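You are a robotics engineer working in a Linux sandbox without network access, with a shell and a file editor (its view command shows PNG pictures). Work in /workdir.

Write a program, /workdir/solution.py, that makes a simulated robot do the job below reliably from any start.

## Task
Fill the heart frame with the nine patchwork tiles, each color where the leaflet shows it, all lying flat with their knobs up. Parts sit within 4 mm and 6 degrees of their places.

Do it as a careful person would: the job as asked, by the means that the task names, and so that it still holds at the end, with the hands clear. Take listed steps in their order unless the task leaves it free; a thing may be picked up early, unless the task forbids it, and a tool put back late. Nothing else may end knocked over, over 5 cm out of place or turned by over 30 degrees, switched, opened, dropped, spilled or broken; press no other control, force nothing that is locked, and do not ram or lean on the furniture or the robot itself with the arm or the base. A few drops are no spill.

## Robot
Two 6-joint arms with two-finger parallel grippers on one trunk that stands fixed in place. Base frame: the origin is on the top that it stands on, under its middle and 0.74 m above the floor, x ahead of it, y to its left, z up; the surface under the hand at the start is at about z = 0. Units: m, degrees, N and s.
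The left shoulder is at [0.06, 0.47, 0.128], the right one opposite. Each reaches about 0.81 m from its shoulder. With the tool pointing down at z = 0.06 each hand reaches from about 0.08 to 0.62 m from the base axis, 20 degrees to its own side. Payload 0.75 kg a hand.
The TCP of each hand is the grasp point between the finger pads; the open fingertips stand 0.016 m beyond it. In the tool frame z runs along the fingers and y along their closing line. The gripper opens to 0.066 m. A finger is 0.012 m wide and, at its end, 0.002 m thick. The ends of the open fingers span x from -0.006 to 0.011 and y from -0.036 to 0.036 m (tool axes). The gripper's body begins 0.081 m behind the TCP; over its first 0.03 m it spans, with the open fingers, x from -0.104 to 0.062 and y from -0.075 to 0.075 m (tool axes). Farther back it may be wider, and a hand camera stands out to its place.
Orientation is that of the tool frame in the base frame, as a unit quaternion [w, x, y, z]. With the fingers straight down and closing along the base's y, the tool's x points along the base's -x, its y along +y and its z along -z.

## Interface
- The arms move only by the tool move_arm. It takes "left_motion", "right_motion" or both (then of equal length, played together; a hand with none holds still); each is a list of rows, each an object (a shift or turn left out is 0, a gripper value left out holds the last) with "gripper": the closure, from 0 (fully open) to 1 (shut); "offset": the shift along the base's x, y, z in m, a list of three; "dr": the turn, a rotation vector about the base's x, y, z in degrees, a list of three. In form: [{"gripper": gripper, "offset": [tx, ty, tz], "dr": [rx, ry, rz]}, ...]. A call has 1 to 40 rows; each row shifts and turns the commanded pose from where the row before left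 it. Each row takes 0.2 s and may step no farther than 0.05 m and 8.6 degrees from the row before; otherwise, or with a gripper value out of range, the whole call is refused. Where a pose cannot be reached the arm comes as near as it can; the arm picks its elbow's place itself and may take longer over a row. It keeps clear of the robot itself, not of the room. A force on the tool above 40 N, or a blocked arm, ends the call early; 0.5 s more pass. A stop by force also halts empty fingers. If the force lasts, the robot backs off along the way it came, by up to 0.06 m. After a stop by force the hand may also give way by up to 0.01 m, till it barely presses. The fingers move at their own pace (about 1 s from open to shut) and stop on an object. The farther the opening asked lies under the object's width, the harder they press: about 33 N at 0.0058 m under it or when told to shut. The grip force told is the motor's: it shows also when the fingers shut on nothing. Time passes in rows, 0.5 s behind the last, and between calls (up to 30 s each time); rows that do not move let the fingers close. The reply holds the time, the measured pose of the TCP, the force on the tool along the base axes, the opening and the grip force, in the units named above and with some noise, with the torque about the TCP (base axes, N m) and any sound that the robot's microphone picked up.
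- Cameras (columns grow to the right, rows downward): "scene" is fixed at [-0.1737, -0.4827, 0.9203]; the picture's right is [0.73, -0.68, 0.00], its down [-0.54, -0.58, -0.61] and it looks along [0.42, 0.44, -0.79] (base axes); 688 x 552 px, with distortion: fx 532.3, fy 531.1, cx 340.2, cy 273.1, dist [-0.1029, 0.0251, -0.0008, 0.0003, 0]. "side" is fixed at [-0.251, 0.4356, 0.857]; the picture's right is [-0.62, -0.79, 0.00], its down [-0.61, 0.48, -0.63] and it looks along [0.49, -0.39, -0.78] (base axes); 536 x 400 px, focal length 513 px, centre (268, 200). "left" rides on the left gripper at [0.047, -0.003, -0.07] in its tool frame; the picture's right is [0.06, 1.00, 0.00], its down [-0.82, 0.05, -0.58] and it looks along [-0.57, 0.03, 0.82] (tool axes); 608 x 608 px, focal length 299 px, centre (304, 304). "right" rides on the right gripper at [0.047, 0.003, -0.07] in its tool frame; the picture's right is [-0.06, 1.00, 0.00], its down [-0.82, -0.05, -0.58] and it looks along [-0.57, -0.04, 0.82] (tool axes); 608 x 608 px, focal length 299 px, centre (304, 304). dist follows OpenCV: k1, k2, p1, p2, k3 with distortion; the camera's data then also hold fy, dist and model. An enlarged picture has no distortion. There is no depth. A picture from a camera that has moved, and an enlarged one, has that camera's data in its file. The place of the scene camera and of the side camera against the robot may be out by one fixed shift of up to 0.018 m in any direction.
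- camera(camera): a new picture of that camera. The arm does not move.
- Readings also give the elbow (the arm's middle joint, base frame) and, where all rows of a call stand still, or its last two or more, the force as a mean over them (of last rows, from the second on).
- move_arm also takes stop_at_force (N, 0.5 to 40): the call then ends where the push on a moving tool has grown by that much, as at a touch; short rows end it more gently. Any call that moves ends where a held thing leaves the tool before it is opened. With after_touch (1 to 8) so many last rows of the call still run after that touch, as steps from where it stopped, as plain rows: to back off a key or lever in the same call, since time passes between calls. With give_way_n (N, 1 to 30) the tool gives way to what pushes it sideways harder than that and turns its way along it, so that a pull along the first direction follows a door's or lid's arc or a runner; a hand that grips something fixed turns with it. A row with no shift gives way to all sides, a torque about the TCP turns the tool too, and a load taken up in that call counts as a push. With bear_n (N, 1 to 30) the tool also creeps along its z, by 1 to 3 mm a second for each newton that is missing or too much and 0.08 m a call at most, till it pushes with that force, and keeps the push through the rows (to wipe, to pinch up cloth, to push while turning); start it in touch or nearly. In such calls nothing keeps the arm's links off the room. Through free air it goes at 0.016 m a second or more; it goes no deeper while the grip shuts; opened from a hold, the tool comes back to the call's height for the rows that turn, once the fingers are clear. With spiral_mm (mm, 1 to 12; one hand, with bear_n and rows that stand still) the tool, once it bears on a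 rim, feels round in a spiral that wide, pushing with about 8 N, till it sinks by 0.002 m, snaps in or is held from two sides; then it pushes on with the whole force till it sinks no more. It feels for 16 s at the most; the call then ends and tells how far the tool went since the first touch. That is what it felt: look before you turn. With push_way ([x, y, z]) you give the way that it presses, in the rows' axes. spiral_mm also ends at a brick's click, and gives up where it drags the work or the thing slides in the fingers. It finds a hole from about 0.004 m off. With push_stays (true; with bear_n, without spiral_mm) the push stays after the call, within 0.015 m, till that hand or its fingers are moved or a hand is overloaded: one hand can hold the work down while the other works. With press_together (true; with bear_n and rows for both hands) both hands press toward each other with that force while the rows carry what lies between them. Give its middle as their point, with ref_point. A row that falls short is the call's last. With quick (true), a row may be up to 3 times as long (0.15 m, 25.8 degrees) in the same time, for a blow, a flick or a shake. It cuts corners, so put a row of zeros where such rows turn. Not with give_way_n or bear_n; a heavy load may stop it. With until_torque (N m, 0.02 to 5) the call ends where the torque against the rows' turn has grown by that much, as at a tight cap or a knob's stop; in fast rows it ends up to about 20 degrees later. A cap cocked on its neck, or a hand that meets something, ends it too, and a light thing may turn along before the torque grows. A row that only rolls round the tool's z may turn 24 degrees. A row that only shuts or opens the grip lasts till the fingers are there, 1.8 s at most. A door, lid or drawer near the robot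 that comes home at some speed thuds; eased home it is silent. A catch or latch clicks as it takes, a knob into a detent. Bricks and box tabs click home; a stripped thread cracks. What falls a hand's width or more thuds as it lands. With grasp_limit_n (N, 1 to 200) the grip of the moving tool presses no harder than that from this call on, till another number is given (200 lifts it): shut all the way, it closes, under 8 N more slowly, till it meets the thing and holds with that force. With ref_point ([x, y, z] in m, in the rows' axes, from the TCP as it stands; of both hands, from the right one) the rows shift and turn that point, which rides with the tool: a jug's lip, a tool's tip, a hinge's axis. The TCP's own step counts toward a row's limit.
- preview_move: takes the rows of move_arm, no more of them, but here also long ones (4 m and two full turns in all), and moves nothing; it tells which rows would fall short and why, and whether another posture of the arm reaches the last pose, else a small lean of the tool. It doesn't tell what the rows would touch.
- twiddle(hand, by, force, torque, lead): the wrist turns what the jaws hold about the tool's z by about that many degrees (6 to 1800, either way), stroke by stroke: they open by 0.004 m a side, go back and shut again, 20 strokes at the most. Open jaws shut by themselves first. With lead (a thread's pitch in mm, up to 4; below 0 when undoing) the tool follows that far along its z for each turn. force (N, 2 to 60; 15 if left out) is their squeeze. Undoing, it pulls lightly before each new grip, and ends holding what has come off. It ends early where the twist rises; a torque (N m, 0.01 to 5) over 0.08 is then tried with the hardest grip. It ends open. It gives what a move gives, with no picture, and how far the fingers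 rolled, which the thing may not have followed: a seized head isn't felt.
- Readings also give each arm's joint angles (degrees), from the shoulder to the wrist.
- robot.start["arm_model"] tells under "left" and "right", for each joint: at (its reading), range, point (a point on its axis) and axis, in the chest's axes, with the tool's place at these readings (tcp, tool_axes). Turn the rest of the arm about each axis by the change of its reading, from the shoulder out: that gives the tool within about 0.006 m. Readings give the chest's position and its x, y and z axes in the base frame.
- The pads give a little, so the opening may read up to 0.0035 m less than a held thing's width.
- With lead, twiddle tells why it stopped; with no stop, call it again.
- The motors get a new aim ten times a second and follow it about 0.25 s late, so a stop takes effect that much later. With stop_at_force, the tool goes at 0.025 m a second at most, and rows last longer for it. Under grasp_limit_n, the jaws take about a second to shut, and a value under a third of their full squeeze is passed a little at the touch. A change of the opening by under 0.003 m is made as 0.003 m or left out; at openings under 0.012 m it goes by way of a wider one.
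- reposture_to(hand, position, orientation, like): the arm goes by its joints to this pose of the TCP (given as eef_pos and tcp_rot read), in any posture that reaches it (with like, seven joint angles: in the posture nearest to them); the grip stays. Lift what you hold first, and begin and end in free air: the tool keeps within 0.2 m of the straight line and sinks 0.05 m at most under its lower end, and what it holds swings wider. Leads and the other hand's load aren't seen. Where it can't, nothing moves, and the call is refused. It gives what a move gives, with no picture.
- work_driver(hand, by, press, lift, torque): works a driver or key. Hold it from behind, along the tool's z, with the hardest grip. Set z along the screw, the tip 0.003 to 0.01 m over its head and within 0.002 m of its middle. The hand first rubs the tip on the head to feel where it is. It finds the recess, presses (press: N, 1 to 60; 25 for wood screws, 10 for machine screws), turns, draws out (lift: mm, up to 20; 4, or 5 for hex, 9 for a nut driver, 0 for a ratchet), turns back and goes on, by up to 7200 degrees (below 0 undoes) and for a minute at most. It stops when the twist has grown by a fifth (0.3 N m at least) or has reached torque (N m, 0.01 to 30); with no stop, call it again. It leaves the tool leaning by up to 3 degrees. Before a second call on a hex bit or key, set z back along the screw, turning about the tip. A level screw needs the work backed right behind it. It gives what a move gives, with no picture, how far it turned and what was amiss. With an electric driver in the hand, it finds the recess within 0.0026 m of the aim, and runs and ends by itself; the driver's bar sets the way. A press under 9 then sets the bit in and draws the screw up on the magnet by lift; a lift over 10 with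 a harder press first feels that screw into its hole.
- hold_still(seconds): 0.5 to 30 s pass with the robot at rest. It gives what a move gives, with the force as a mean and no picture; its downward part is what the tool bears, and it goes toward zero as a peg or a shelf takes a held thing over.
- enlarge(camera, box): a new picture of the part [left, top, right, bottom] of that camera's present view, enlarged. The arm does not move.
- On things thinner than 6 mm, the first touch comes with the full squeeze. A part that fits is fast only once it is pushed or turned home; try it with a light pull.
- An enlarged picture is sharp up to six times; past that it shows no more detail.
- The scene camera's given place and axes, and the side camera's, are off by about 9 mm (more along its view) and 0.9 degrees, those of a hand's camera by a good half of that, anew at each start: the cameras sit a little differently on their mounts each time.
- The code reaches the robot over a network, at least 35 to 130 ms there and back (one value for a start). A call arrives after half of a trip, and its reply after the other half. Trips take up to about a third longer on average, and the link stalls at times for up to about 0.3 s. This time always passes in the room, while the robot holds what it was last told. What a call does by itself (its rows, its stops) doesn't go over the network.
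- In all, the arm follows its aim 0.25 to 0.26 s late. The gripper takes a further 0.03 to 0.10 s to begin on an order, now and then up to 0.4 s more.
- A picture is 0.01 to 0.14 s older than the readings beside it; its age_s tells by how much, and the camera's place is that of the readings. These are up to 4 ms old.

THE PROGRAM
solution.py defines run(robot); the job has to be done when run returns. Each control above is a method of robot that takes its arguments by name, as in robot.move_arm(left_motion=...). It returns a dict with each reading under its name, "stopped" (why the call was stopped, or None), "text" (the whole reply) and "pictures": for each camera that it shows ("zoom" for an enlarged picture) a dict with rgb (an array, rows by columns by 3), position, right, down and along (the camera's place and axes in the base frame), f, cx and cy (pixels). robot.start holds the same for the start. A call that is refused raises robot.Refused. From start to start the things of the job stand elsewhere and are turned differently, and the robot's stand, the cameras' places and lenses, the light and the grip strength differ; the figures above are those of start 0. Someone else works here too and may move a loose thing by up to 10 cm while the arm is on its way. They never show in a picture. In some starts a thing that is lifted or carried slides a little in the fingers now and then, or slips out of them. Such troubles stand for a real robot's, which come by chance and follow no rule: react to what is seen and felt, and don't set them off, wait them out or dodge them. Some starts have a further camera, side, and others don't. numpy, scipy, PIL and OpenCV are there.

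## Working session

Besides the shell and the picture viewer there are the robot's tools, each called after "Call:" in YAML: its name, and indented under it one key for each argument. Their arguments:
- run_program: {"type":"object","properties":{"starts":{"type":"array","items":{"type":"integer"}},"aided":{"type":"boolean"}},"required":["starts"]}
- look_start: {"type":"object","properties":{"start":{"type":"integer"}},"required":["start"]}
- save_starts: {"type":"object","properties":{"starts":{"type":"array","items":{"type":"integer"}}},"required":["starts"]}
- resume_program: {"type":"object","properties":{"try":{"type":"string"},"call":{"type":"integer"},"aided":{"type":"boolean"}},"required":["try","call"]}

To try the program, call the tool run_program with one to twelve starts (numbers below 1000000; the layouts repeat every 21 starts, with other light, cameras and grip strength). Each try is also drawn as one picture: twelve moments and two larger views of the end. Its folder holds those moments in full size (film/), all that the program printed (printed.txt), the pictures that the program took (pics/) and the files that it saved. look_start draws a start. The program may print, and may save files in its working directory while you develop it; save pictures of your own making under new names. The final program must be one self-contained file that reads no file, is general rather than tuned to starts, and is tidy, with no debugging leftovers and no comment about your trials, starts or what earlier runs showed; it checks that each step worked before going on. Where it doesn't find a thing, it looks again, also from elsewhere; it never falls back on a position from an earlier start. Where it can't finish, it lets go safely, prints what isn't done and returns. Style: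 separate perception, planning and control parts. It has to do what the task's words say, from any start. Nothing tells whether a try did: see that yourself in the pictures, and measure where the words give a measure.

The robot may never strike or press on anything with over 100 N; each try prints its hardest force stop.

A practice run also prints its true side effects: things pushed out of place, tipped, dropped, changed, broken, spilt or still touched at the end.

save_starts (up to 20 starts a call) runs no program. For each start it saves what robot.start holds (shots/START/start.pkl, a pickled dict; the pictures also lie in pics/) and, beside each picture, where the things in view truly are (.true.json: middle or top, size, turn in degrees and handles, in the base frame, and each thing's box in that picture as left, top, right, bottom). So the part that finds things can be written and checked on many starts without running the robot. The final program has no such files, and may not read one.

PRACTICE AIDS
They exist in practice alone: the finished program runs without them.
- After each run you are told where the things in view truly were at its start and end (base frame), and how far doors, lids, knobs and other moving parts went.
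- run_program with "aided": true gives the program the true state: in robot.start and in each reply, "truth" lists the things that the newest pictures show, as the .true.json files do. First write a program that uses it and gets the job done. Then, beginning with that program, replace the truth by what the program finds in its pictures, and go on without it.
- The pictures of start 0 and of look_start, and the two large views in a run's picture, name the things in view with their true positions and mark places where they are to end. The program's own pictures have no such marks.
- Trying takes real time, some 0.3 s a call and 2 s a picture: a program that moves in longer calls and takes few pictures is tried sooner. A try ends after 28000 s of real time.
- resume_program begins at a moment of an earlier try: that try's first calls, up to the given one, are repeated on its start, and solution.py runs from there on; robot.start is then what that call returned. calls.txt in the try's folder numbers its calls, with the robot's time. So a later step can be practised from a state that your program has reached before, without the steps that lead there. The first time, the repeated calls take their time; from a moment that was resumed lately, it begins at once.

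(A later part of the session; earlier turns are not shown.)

View /workdir/runs/002_start1/pics/000_right.png

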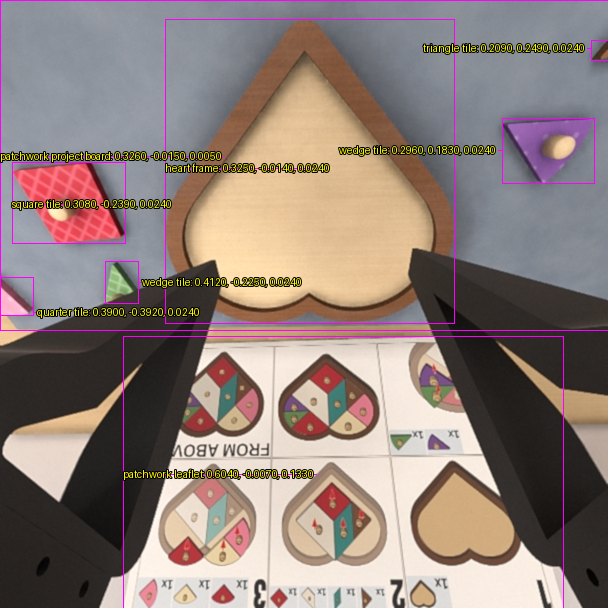

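```bash
cd /workdir; python3 - <<'E'
from PIL import Image
W=Image.new('RGB',(450*4,280*5),'white')
for s in range(20):
    im=Image.open(f'shots/{s}/pics/000_right.png').crop((100,328,550,608)).rotate(180)
    W.paste(im,((s%4)*450,(s//4)*280))
W.save('tmp/leaf.png')
E
```

```text
(no output)
```

View /workdir/tmp/leaf.png

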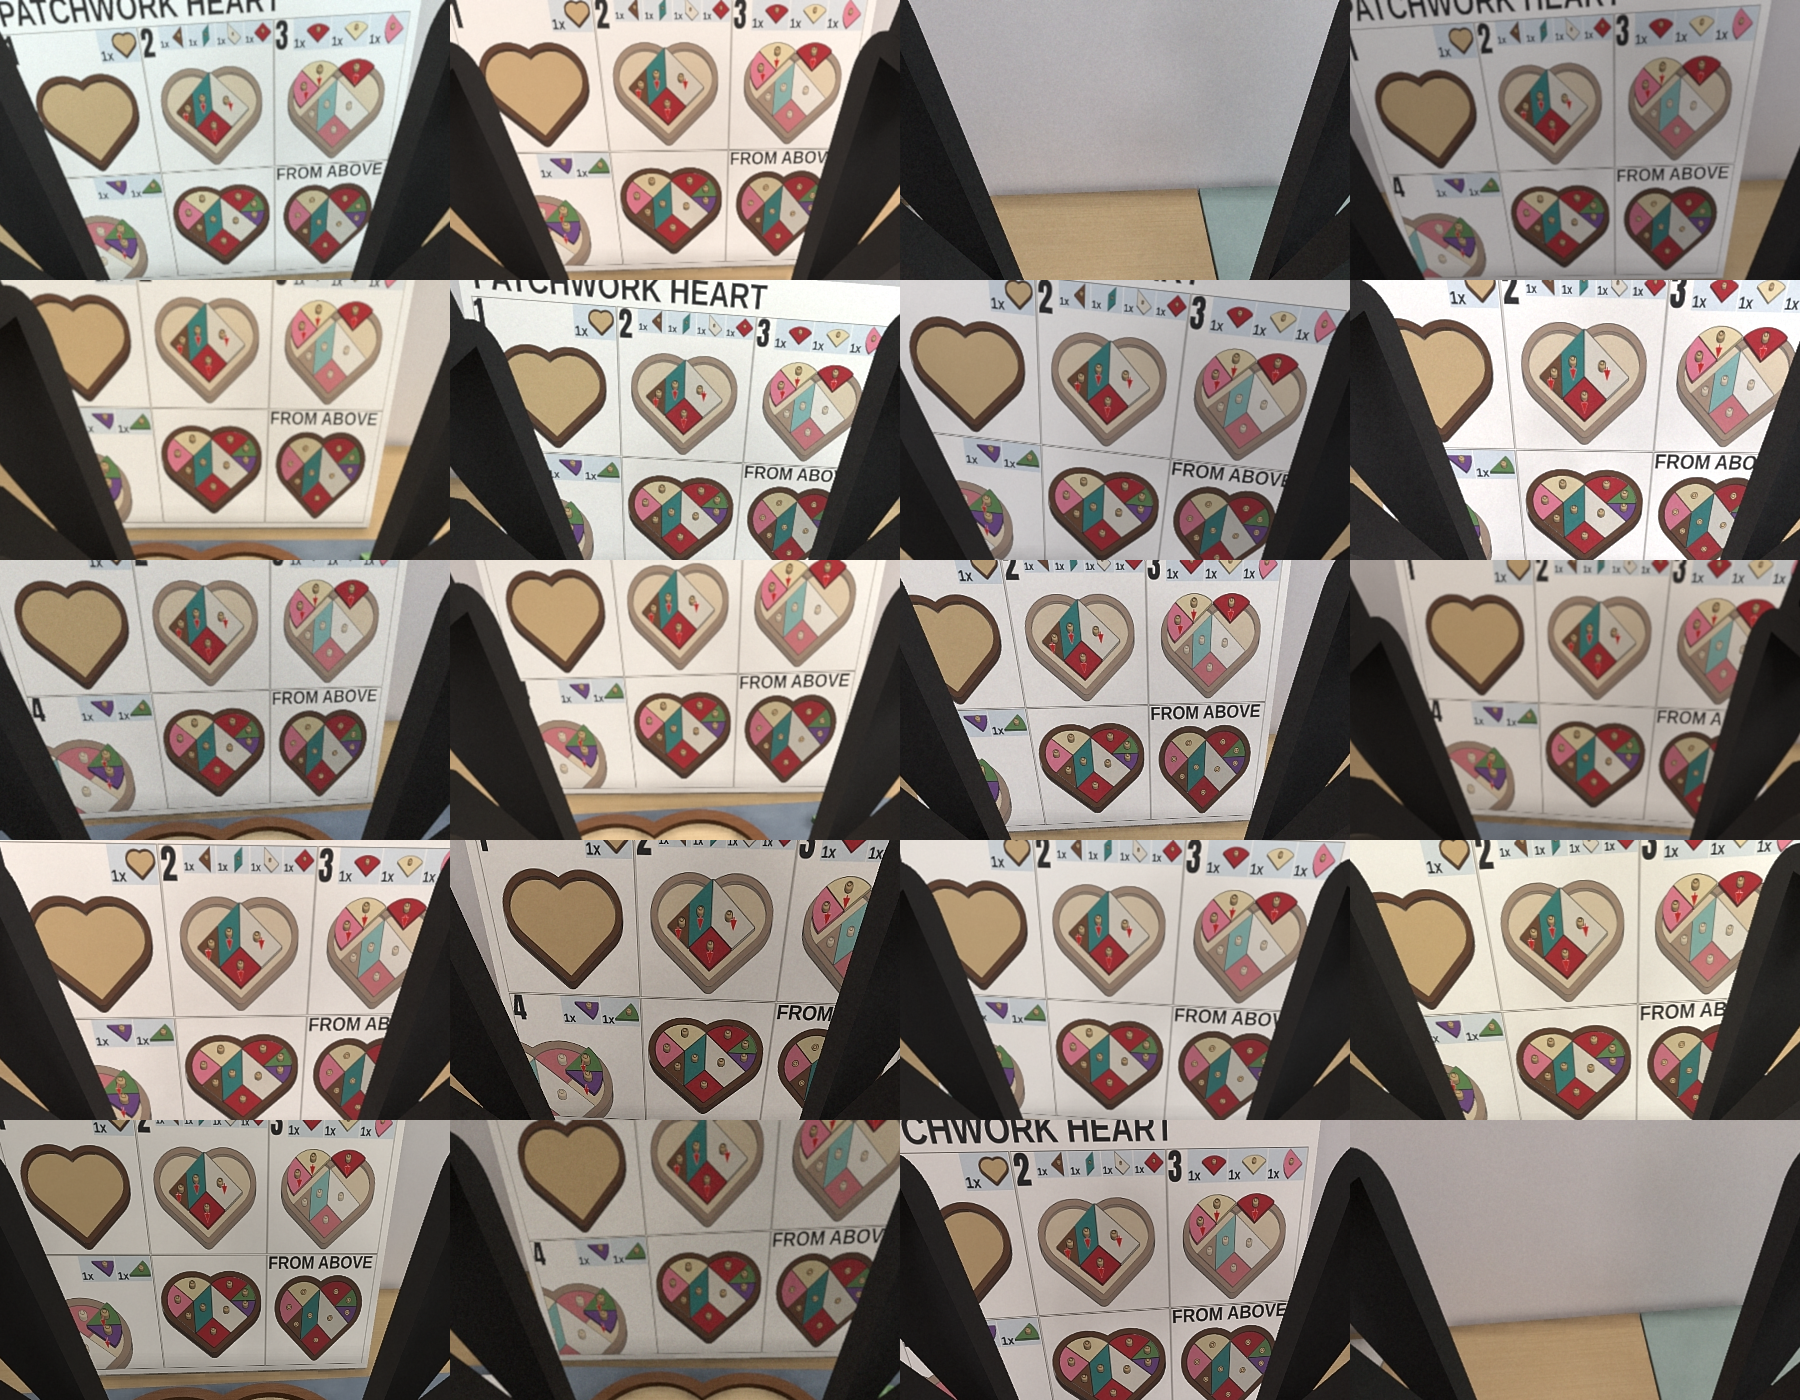

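```bash
cd /workdir; cat > solution.py <<'E'
import numpy as np, time, pickle
from scipy.spatial.transform import Rotation as Rot
def run(robot):
    log=[]
    def rec(tag,r,t0):
        print(tag,'wall %.2f'%(time.time()-t0),'t',r['t'] if 't' in r else None,list(r.get('pictures',{}).keys()),r.get('left_eef_pos'),r.get('left_tcp_rot'),r.get('left_ft_force'),r['stopped'])
        log.append((tag,r))
    print([a for a in dir(robot) if not a.startswith('_')])
    t0=time.time(); r=robot.enlarge(camera='right',box=[170,335,280,445]); rec('z',r,t0); print(r['text'],{k:v for k,v in r['pictures']['zoom'].items() if k!='rgb'},r['pictures']['zoom']['rgb'].shape)
    t0=time.time(); r=robot.enlarge(camera='left',box=[220,70,330,180]); rec('z',r,t0)
    t0=time.time(); r=robot.enlarge(camera='left',box=[200,50,480,330]); rec('z',r,t0)
    t0=time.time(); r=robot.camera(camera='left'); rec('c',r,t0); print(r['text'])
    t0=time.time(); r=robot.move_arm(left_motion=[{'offset':[0,0,-0.03]}]*3); rec('m',r,t0); print(r['text']); print(r.keys())
    for i in range(2):
        t0=time.time(); r=robot.move_arm(left_motion=[{'offset':[0,0,0]}]); rec('m0',r,t0)
    for i in range(6):
        t0=time.time(); r=robot.move_arm(left_motion=[{'offset':[0.001,0,0]}]); rec('mx',r,t0)
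    for i in range(6):
        t0=time.time(); r=robot.move_arm(left_motion=[{'offset':[-0.001,0,0]}]); rec('m-x',r,t0)
    t0=time.time(); r=robot.hold_still(seconds=1); rec('h',r,t0); print(r['text'])
    t0=time.time(); r=robot.preview_move(left_motion=[{'offset':[0,0,0],'dr':[0,0,170]}]); print(r)
    t0=time.time(); r=robot.move_arm(left_motion=[{'offset':[-0.011,-0.018,-0.03]}]*2); rec('m',r,t0)
    t0=time.time(); r=robot.camera(camera='left'); rec('c',r,t0)
    t0=time.time(); r=robot.move_arm(left_motion=[{'gripper':0.75}]*6); rec('m',r,t0)
    t0=time.time(); r=robot.camera(camera='left'); rec('c',r,t0)
    t0=time.time(); r=robot.enlarge(camera='left',box=[200,130,420,350]); rec('z',r,t0)
    pickle.dump(log,open('log.pkl','wb'))
E
```

```text
(no output)
```

Call:
run_program:
  starts: [0]
  aided: true

```text
start 0: the program ran to its end; ended at 20 s after 26 calls; force stops 0; side effects: none; picture: runs/003_start0/film.png
truly, at the start (base frame, m): heart frame middle [0.328, 0.0, 0.024], turned -89.0 degrees; square tile middle [0.33, -0.225, 0.024], turned -130.0 degrees; trapezoid tile middle [0.434, 0.28, 0.024], turned -44.0 degrees; slanted tile middle [0.171, -0.272, 0.021], turned 7.0 degrees; triangle tile middle [0.178, 0.205, 0.024], turned -71.0 degrees; quarter tile middle [0.506, -0.374, 0.022], turned -123.0 degrees; quarter tile middle [0.196, 0.313, 0.024], turned 87.0 degrees; quarter tile middle [0.314, 0.315, 0.024], turned -44.0 degrees; wedge tile middle [0.432, -0.204, 0.024], turned -29.0 degrees; wedge tile middle [0.32, 0.203, 0.024], turned 21.0 degrees; patchwork project board middle [0.329, 0.0, 0.005], turned -89.0 degrees; patchwork leaflet middle [0.595, 0.006, 0.133], turned -89.0 degrees
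truly, at the end (base frame, m): heart frame middle [0.328, 0.0, 0.024], turned -89.0 degrees; square tile middle [0.33, -0.225, 0.024], turned -130.0 degrees; trapezoid tile middle [0.434, 0.28, 0.024], turned -44.0 degrees; slanted tile middle [0.171, -0.272, 0.021], turned 7.0 degrees; triangle tile middle [0.178, 0.205, 0.024], turned -71.0 degrees; quarter tile middle [0.506, -0.374, 0.022], turned -123.0 degrees; quarter tile middle [0.196, 0.313, 0.024], turned 87.0 degrees; quarter tile middle [0.314, 0.315, 0.024], turned -44.0 degrees; wedge tile middle [0.432, -0.204, 0.024], turned -29.0 degrees; wedge tile middle [0.32, 0.203, 0.024], turned 21.0 degrees; patchwork project board middle [0.329, 0.0, 0.005], turned -89.0 degrees; patchwork leaflet middle [0.595, 0.006, 0.133], turned -89.0 degrees
], [0.0, 0.0, 1.0]]
{'stopped': None, 'text': 'left hand would fall short: row 1 (row 1: joint 6 at its end (1 is at the shoulder); short by 0.001 m and 34.0 degrees; another posture of the arm reaches the last pose)', 'left hand would fall short': 'row 1 (row 1: joint 6 at its end (1 is at the shoulder); short by 0.001 m and 34.0 degrees; another posture of the arm reaches the last pose)', 'truth': [{'name': 'heart frame', 'centre': [0.328, 0.0, 0.024], 'size': [0.27, 0.25, 0.029], 'yaw': -89.0, 'tilt': 0, 'foot_top_z': [0.009, 0.038]}, {'name': 'square tile', 'centre': [0.33, -0.225, 0.024], 'size': [0.097, 0.097, 0.029], 'yaw': -130.0, 'tilt': 0, 'foot_top_z': [0.009, 0.038]}, {'name': 'trapezoid tile', 'centre': [0.434, 0.28, 0.024], 'size': [0.097, 0.145, 0.029], 'yaw': -44.0, 'tilt': 0, 'foot_top_z': [0.009, 0.038]}, {'name': 'slanted tile', 'centre': [0.171, -0.272, 0.021], 'size': [0.048, 0.143, 0.029], 'yaw': 7.0, 'tilt': 17, 'foot_top_z': [-0.002, 0.044]},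 {'name': 'triangle tile', 'centre': [0.178, 0.205, 0.024], 'size': [0.048, 0.094, 0.029], 'yaw': -71.0, 'tilt': 0, 'foot_top_z': [0.009, 0.038]}, {'name': 'quarter tile', 'centre': [0.506, -0.374, 0.022], 'size': [0.068, 0.097, 0.029], 'yaw': -123.0, 'tilt': 9, 'foot_top_z': [-0.002, 0.045]}, {'name': 'quarter tile', 'centre': [0.196, 0.313, 0.024], 'size': [0.097, 0.068, 0.029], 'yaw': 87.0, 'tilt': 0, 'foot_top_z': [0.009, 0.038]}, {'name': 'quarter tile', 'centre': [0.314, 0.315, 0.024], 'size': [0.097, 0.068, 0.029], 'yaw': -44.0, 'tilt': 0, 'foot_top_z': [0.009, 0.038]}, {'name': 'wedge tile', 'centre': [0.432, -0.204, 0.024], 'size': [0.067, 0.048, 0.029], 'yaw': -29.0, 'tilt': 0, 'foot_top_z': [0.009, 0.038]}, {'name': 'wedge tile', 'centre': [0.32, 0.203, 0.024], 'size': [0.066, 0.048, 0.029], 'yaw': 21.0, 'tilt': 0, 'foot_top_z': [0.009, 0.038]}, {'name': 'patchwork project board', 'centre': [0.329, 0.0, 0.005], 'size': [0.76, 0.31, 0.009], 'yaw': -89.0, 'tilt': 0, 'foot_top_z': [0.0, 0.009]}, {'name': 'patchwork leaflet', 'centre': [0.595, 0.006, 0.133], 'size': [0.42, 0.193, 0.265], 'yaw': -89.0, 'tilt': 0, 'foot_top_z': [0.0, 0.265]}], 'pictures': {}}
m wall 0.69 t 16.6 [] [0.3202, 0.2051, 0.0825] [-0.002, 0.003, 1.0, 0.003] [0.8, -0.4, 0.9] None
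c wall 0.51 t None ['left'] None None None None
m wall 1.40 t 19.1 [] [0.32, 0.2051, 0.0797] [-0.003, 0.002, 1.0, 0.004] [-0.1, -1.1, 0.9] None
c wall 0.52 t None ['left'] None None None None
z wall 0.47 t None ['zoom'] None None None None
```

```bash
cd /workdir; ls -R runs/003_start0 | head -50; cut -c1-330 runs/003_start0/printed.txt | grep -v -e '^right_' -e '^chest'; cat runs/003_start0/calls.txt | cut -c1-150 | head
```

```text
runs/003_start0:
calls.txt
film
film.png
log.pkl
pics
printed.txt
solution.py

runs/003_start0/film:
00_0s.png
01_0s.png
02_5s.png
03_5s.png
04_5s.png
05_10s.png
06_10s.png
07_15s.png
08_15s.png
09_15s.png
10_20s.png
11_20s.png

runs/003_start0/pics:
000_left.json
000_left.png
000_right.json
000_right.png
000_scene.json
000_scene.png
000_side.json
000_side.png
001_zoom.json
001_zoom.png
002_zoom.json
002_zoom.png
003_zoom.json
003_zoom.png
004_left.json
004_left.png
026_left.json
026_left.png
028_left.json
028_left.png
029_zoom.json
029_zoom.png
['Refused', 'start']
z wall 0.50 t None ['zoom'] None None None None
5.53 times; it has an f, cx and cy of its own {'position': array([ 0.2423, -0.0183,  0.3333]), 'right': array([ 0.0571,  0.9983, -0.0092]), 'down': array([ 0.8176, -0.0413,  0.5744]), 'along': array([ 0.573 , -0.0404, -0.8185]), 'f': 1650.3, 'cx': 740.7, 'cy': -171.3, 'age_s': 0.027} (608, 608, 3)
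z wall 0.49 t None ['zoom'] None None None None
z wall 0.42 t None ['zoom'] None None None None
c wall 0.41 t None ['left'] None None None None
taken
m wall 0.81 t 1.8 [] [0.3426, 0.239, 0.1423] [-0.003, 0.001, 1.0, 0.003] [-0.2, -0.7, 2.3] None
t: 1.8
left_eef_pos: [0.3426, 0.239, 0.1423]
left_tcp_rot: [-0.003, 0.001, 1.0, 0.003]
left_ft_force: [-0.2, -0.7, 2.3]
left_ft_torque: [0.07, 0.05, 0.02]
left_grip_width: 0.066
left_grip_force: 0.0
left_joint angles: [39.3, 3.5, 0.0, 102.2, 0.0, 74.7, 39.1]
left_elbow: [0.1201, 0.4211, 0.4241]
left joints allow a turn about the tool's z of: [210.0, -130.0]
dict_keys(['stopped', 'text', 't', 'left_eef_pos', 'left_tcp_rot', 'left_ft_force', 'left_ft_torque', 'left_grip_width', 'left_grip_force', 'left_joint angles', 'left_elbow', 'right_eef_pos', 'right_tcp_rot', 'right_ft_force', 'right_ft_torque', 'right_grip_width', 'right_grip_force', 'right_joint angles', 'right_elbow', "left j
m0 wall 0.51 t 2.6 [] [0.3424, 0.2391, 0.141] [-0.003, 0.002, 1.0, 0.003] [0.6, -0.5, 2.1] None
m0 wall 0.52 t 3.5 [] [0.3424, 0.2391, 0.141] [-0.003, 0.002, 1.0, 0.003] [0.3, -1.2, 0.9] None
mx wall 0.50 t 4.3 [] [0.3426, 0.2389, 0.1407] [-0.003, 0.002, 1.0, 0.003] [-0.4, -0.6, 1.7] None
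mx wall 0.51 t 5.2 [] [0.3433, 0.2395, 0.1391] [-0.004, 0.001, 1.0, 0.004] [-0.7, 0.8, -0.5] None
mx wall 0.76 t 6.0 [] [0.3437, 0.2393, 0.1378] [-0.005, 0.001, 1.0, 0.004] [-0.4, 0.5, -0.2] None
mx wall 0.58 t 7.0 [] [0.3438, 0.24, 0.1364] [-0.007, 0.001, 1.0, 0.006] [-2.4, 1.1, 0.3] None
mx wall 0.51 t 7.8 [] [0.3442, 0.2405, 0.1362] [-0.007, 0.001, 1.0, 0.006] [-2.5, 1.5, -0.1] None
mx wall 0.50 t 8.7 [] [0.3445, 0.2404, 0.1356] [-0.008, 0.002, 1.0, 0.007] [-3.7, 1.7, -0.2] None
m-x wall 0.55 t 9.5 [] [0.3448, 0.2406, 0.1352] [-0.008, 0.002, 1.0, 0.007] [-1.9, 0.7, -0.4] None
m-x wall 0.56 t 10.4 [] [0.3448, 0.2407, 0.1352] [-0.008, 0.002, 1.0, 0.007] [-0.9, 1.6, -0.5] None
m-x wall 0.74 t 11.2 [] [0.3448, 0.2407, 0.1352] [-0.008, 0.001, 1.0, 0.007] [0.6, 0.7, 0.8] None
m-x wall 0.53 t 12.1 [] [0.3448, 0.2407, 0.1352] [-0.008, 0.001, 1.0, 0.007] [0.5, 0.7, -0.7] None
m-x wall 0.49 t 12.9 [] [0.3445, 0.2401, 0.1351] [-0.008, 0.0, 1.0, 0.007] [1.3, -1.2, 0.8] None
m-x wall 0.50 t 13.8 [] [0.3439, 0.2402, 0.1342] [-0.008, 0.0, 1.0, 0.007] [3.2, -1.9, 1.0] None
h wall 0.90 t 15.4 [] [0.3439, 0.2402, 0.1341] [-0.008, 0.0, 1.0, 0.007] [2.6, -1.7, 0.8] None
t: 15.4
left_eef_pos: [0.3439, 0.2402, 0.1341]
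left_tcp_rot: [-0.008, 0.0, 1.0, 0.007]
left_ft_force: [2.6, -1.7, 0.8]
left_mean force: [2.84, -1.89, 0.83]
left_ft_torque: [0.03, 0.05, -0.01]
left_grip_width: 0.066
left_grip_force: 0.0
left_joint angles: [39.0, 4.5, 0.0, 102.6, 0.0, 74.1, 38.9]
left_elbow: [0.125, 0.4179, 0.4219]
{'stopped': None, 'text': 'left hand would fall short: row 1 (row 1: joint 6 at its end (1 is at the shoulder); short by 0.001 m and 34.0 degrees; another posture of the arm reaches the last pose)', 'left hand would fall short': 'row 1 (row 1: joint 6 at its end (1 is at the shoulder); short by 0.001 m and 34.0 degrees; another 
m wall 0.69 t 16.6 [] [0.3202, 0.2051, 0.0825] [-0.002, 0.003, 1.0, 0.003] [0.8, -0.4, 0.9] None
c wall 0.51 t None ['left'] None None None None
m wall 1.40 t 19.1 [] [0.32, 0.2051, 0.0797] [-0.003, 0.002, 1.0, 0.004] [-0.1, -1.1, 0.9] None
c wall 0.52 t None ['left'] None None None None
z wall 0.47 t None ['zoom'] None None None None
1 0.1 s enlarge
2 0.3 s enlarge
3 0.4 s enlarge
4 0.6 s camera
5 1.8 s move_arm
6 2.6 s move_arm
7 3.5 s move_arm
8 4.3 s move_arm
9 5.2 s move_arm
10 6.0 s move_arm
```

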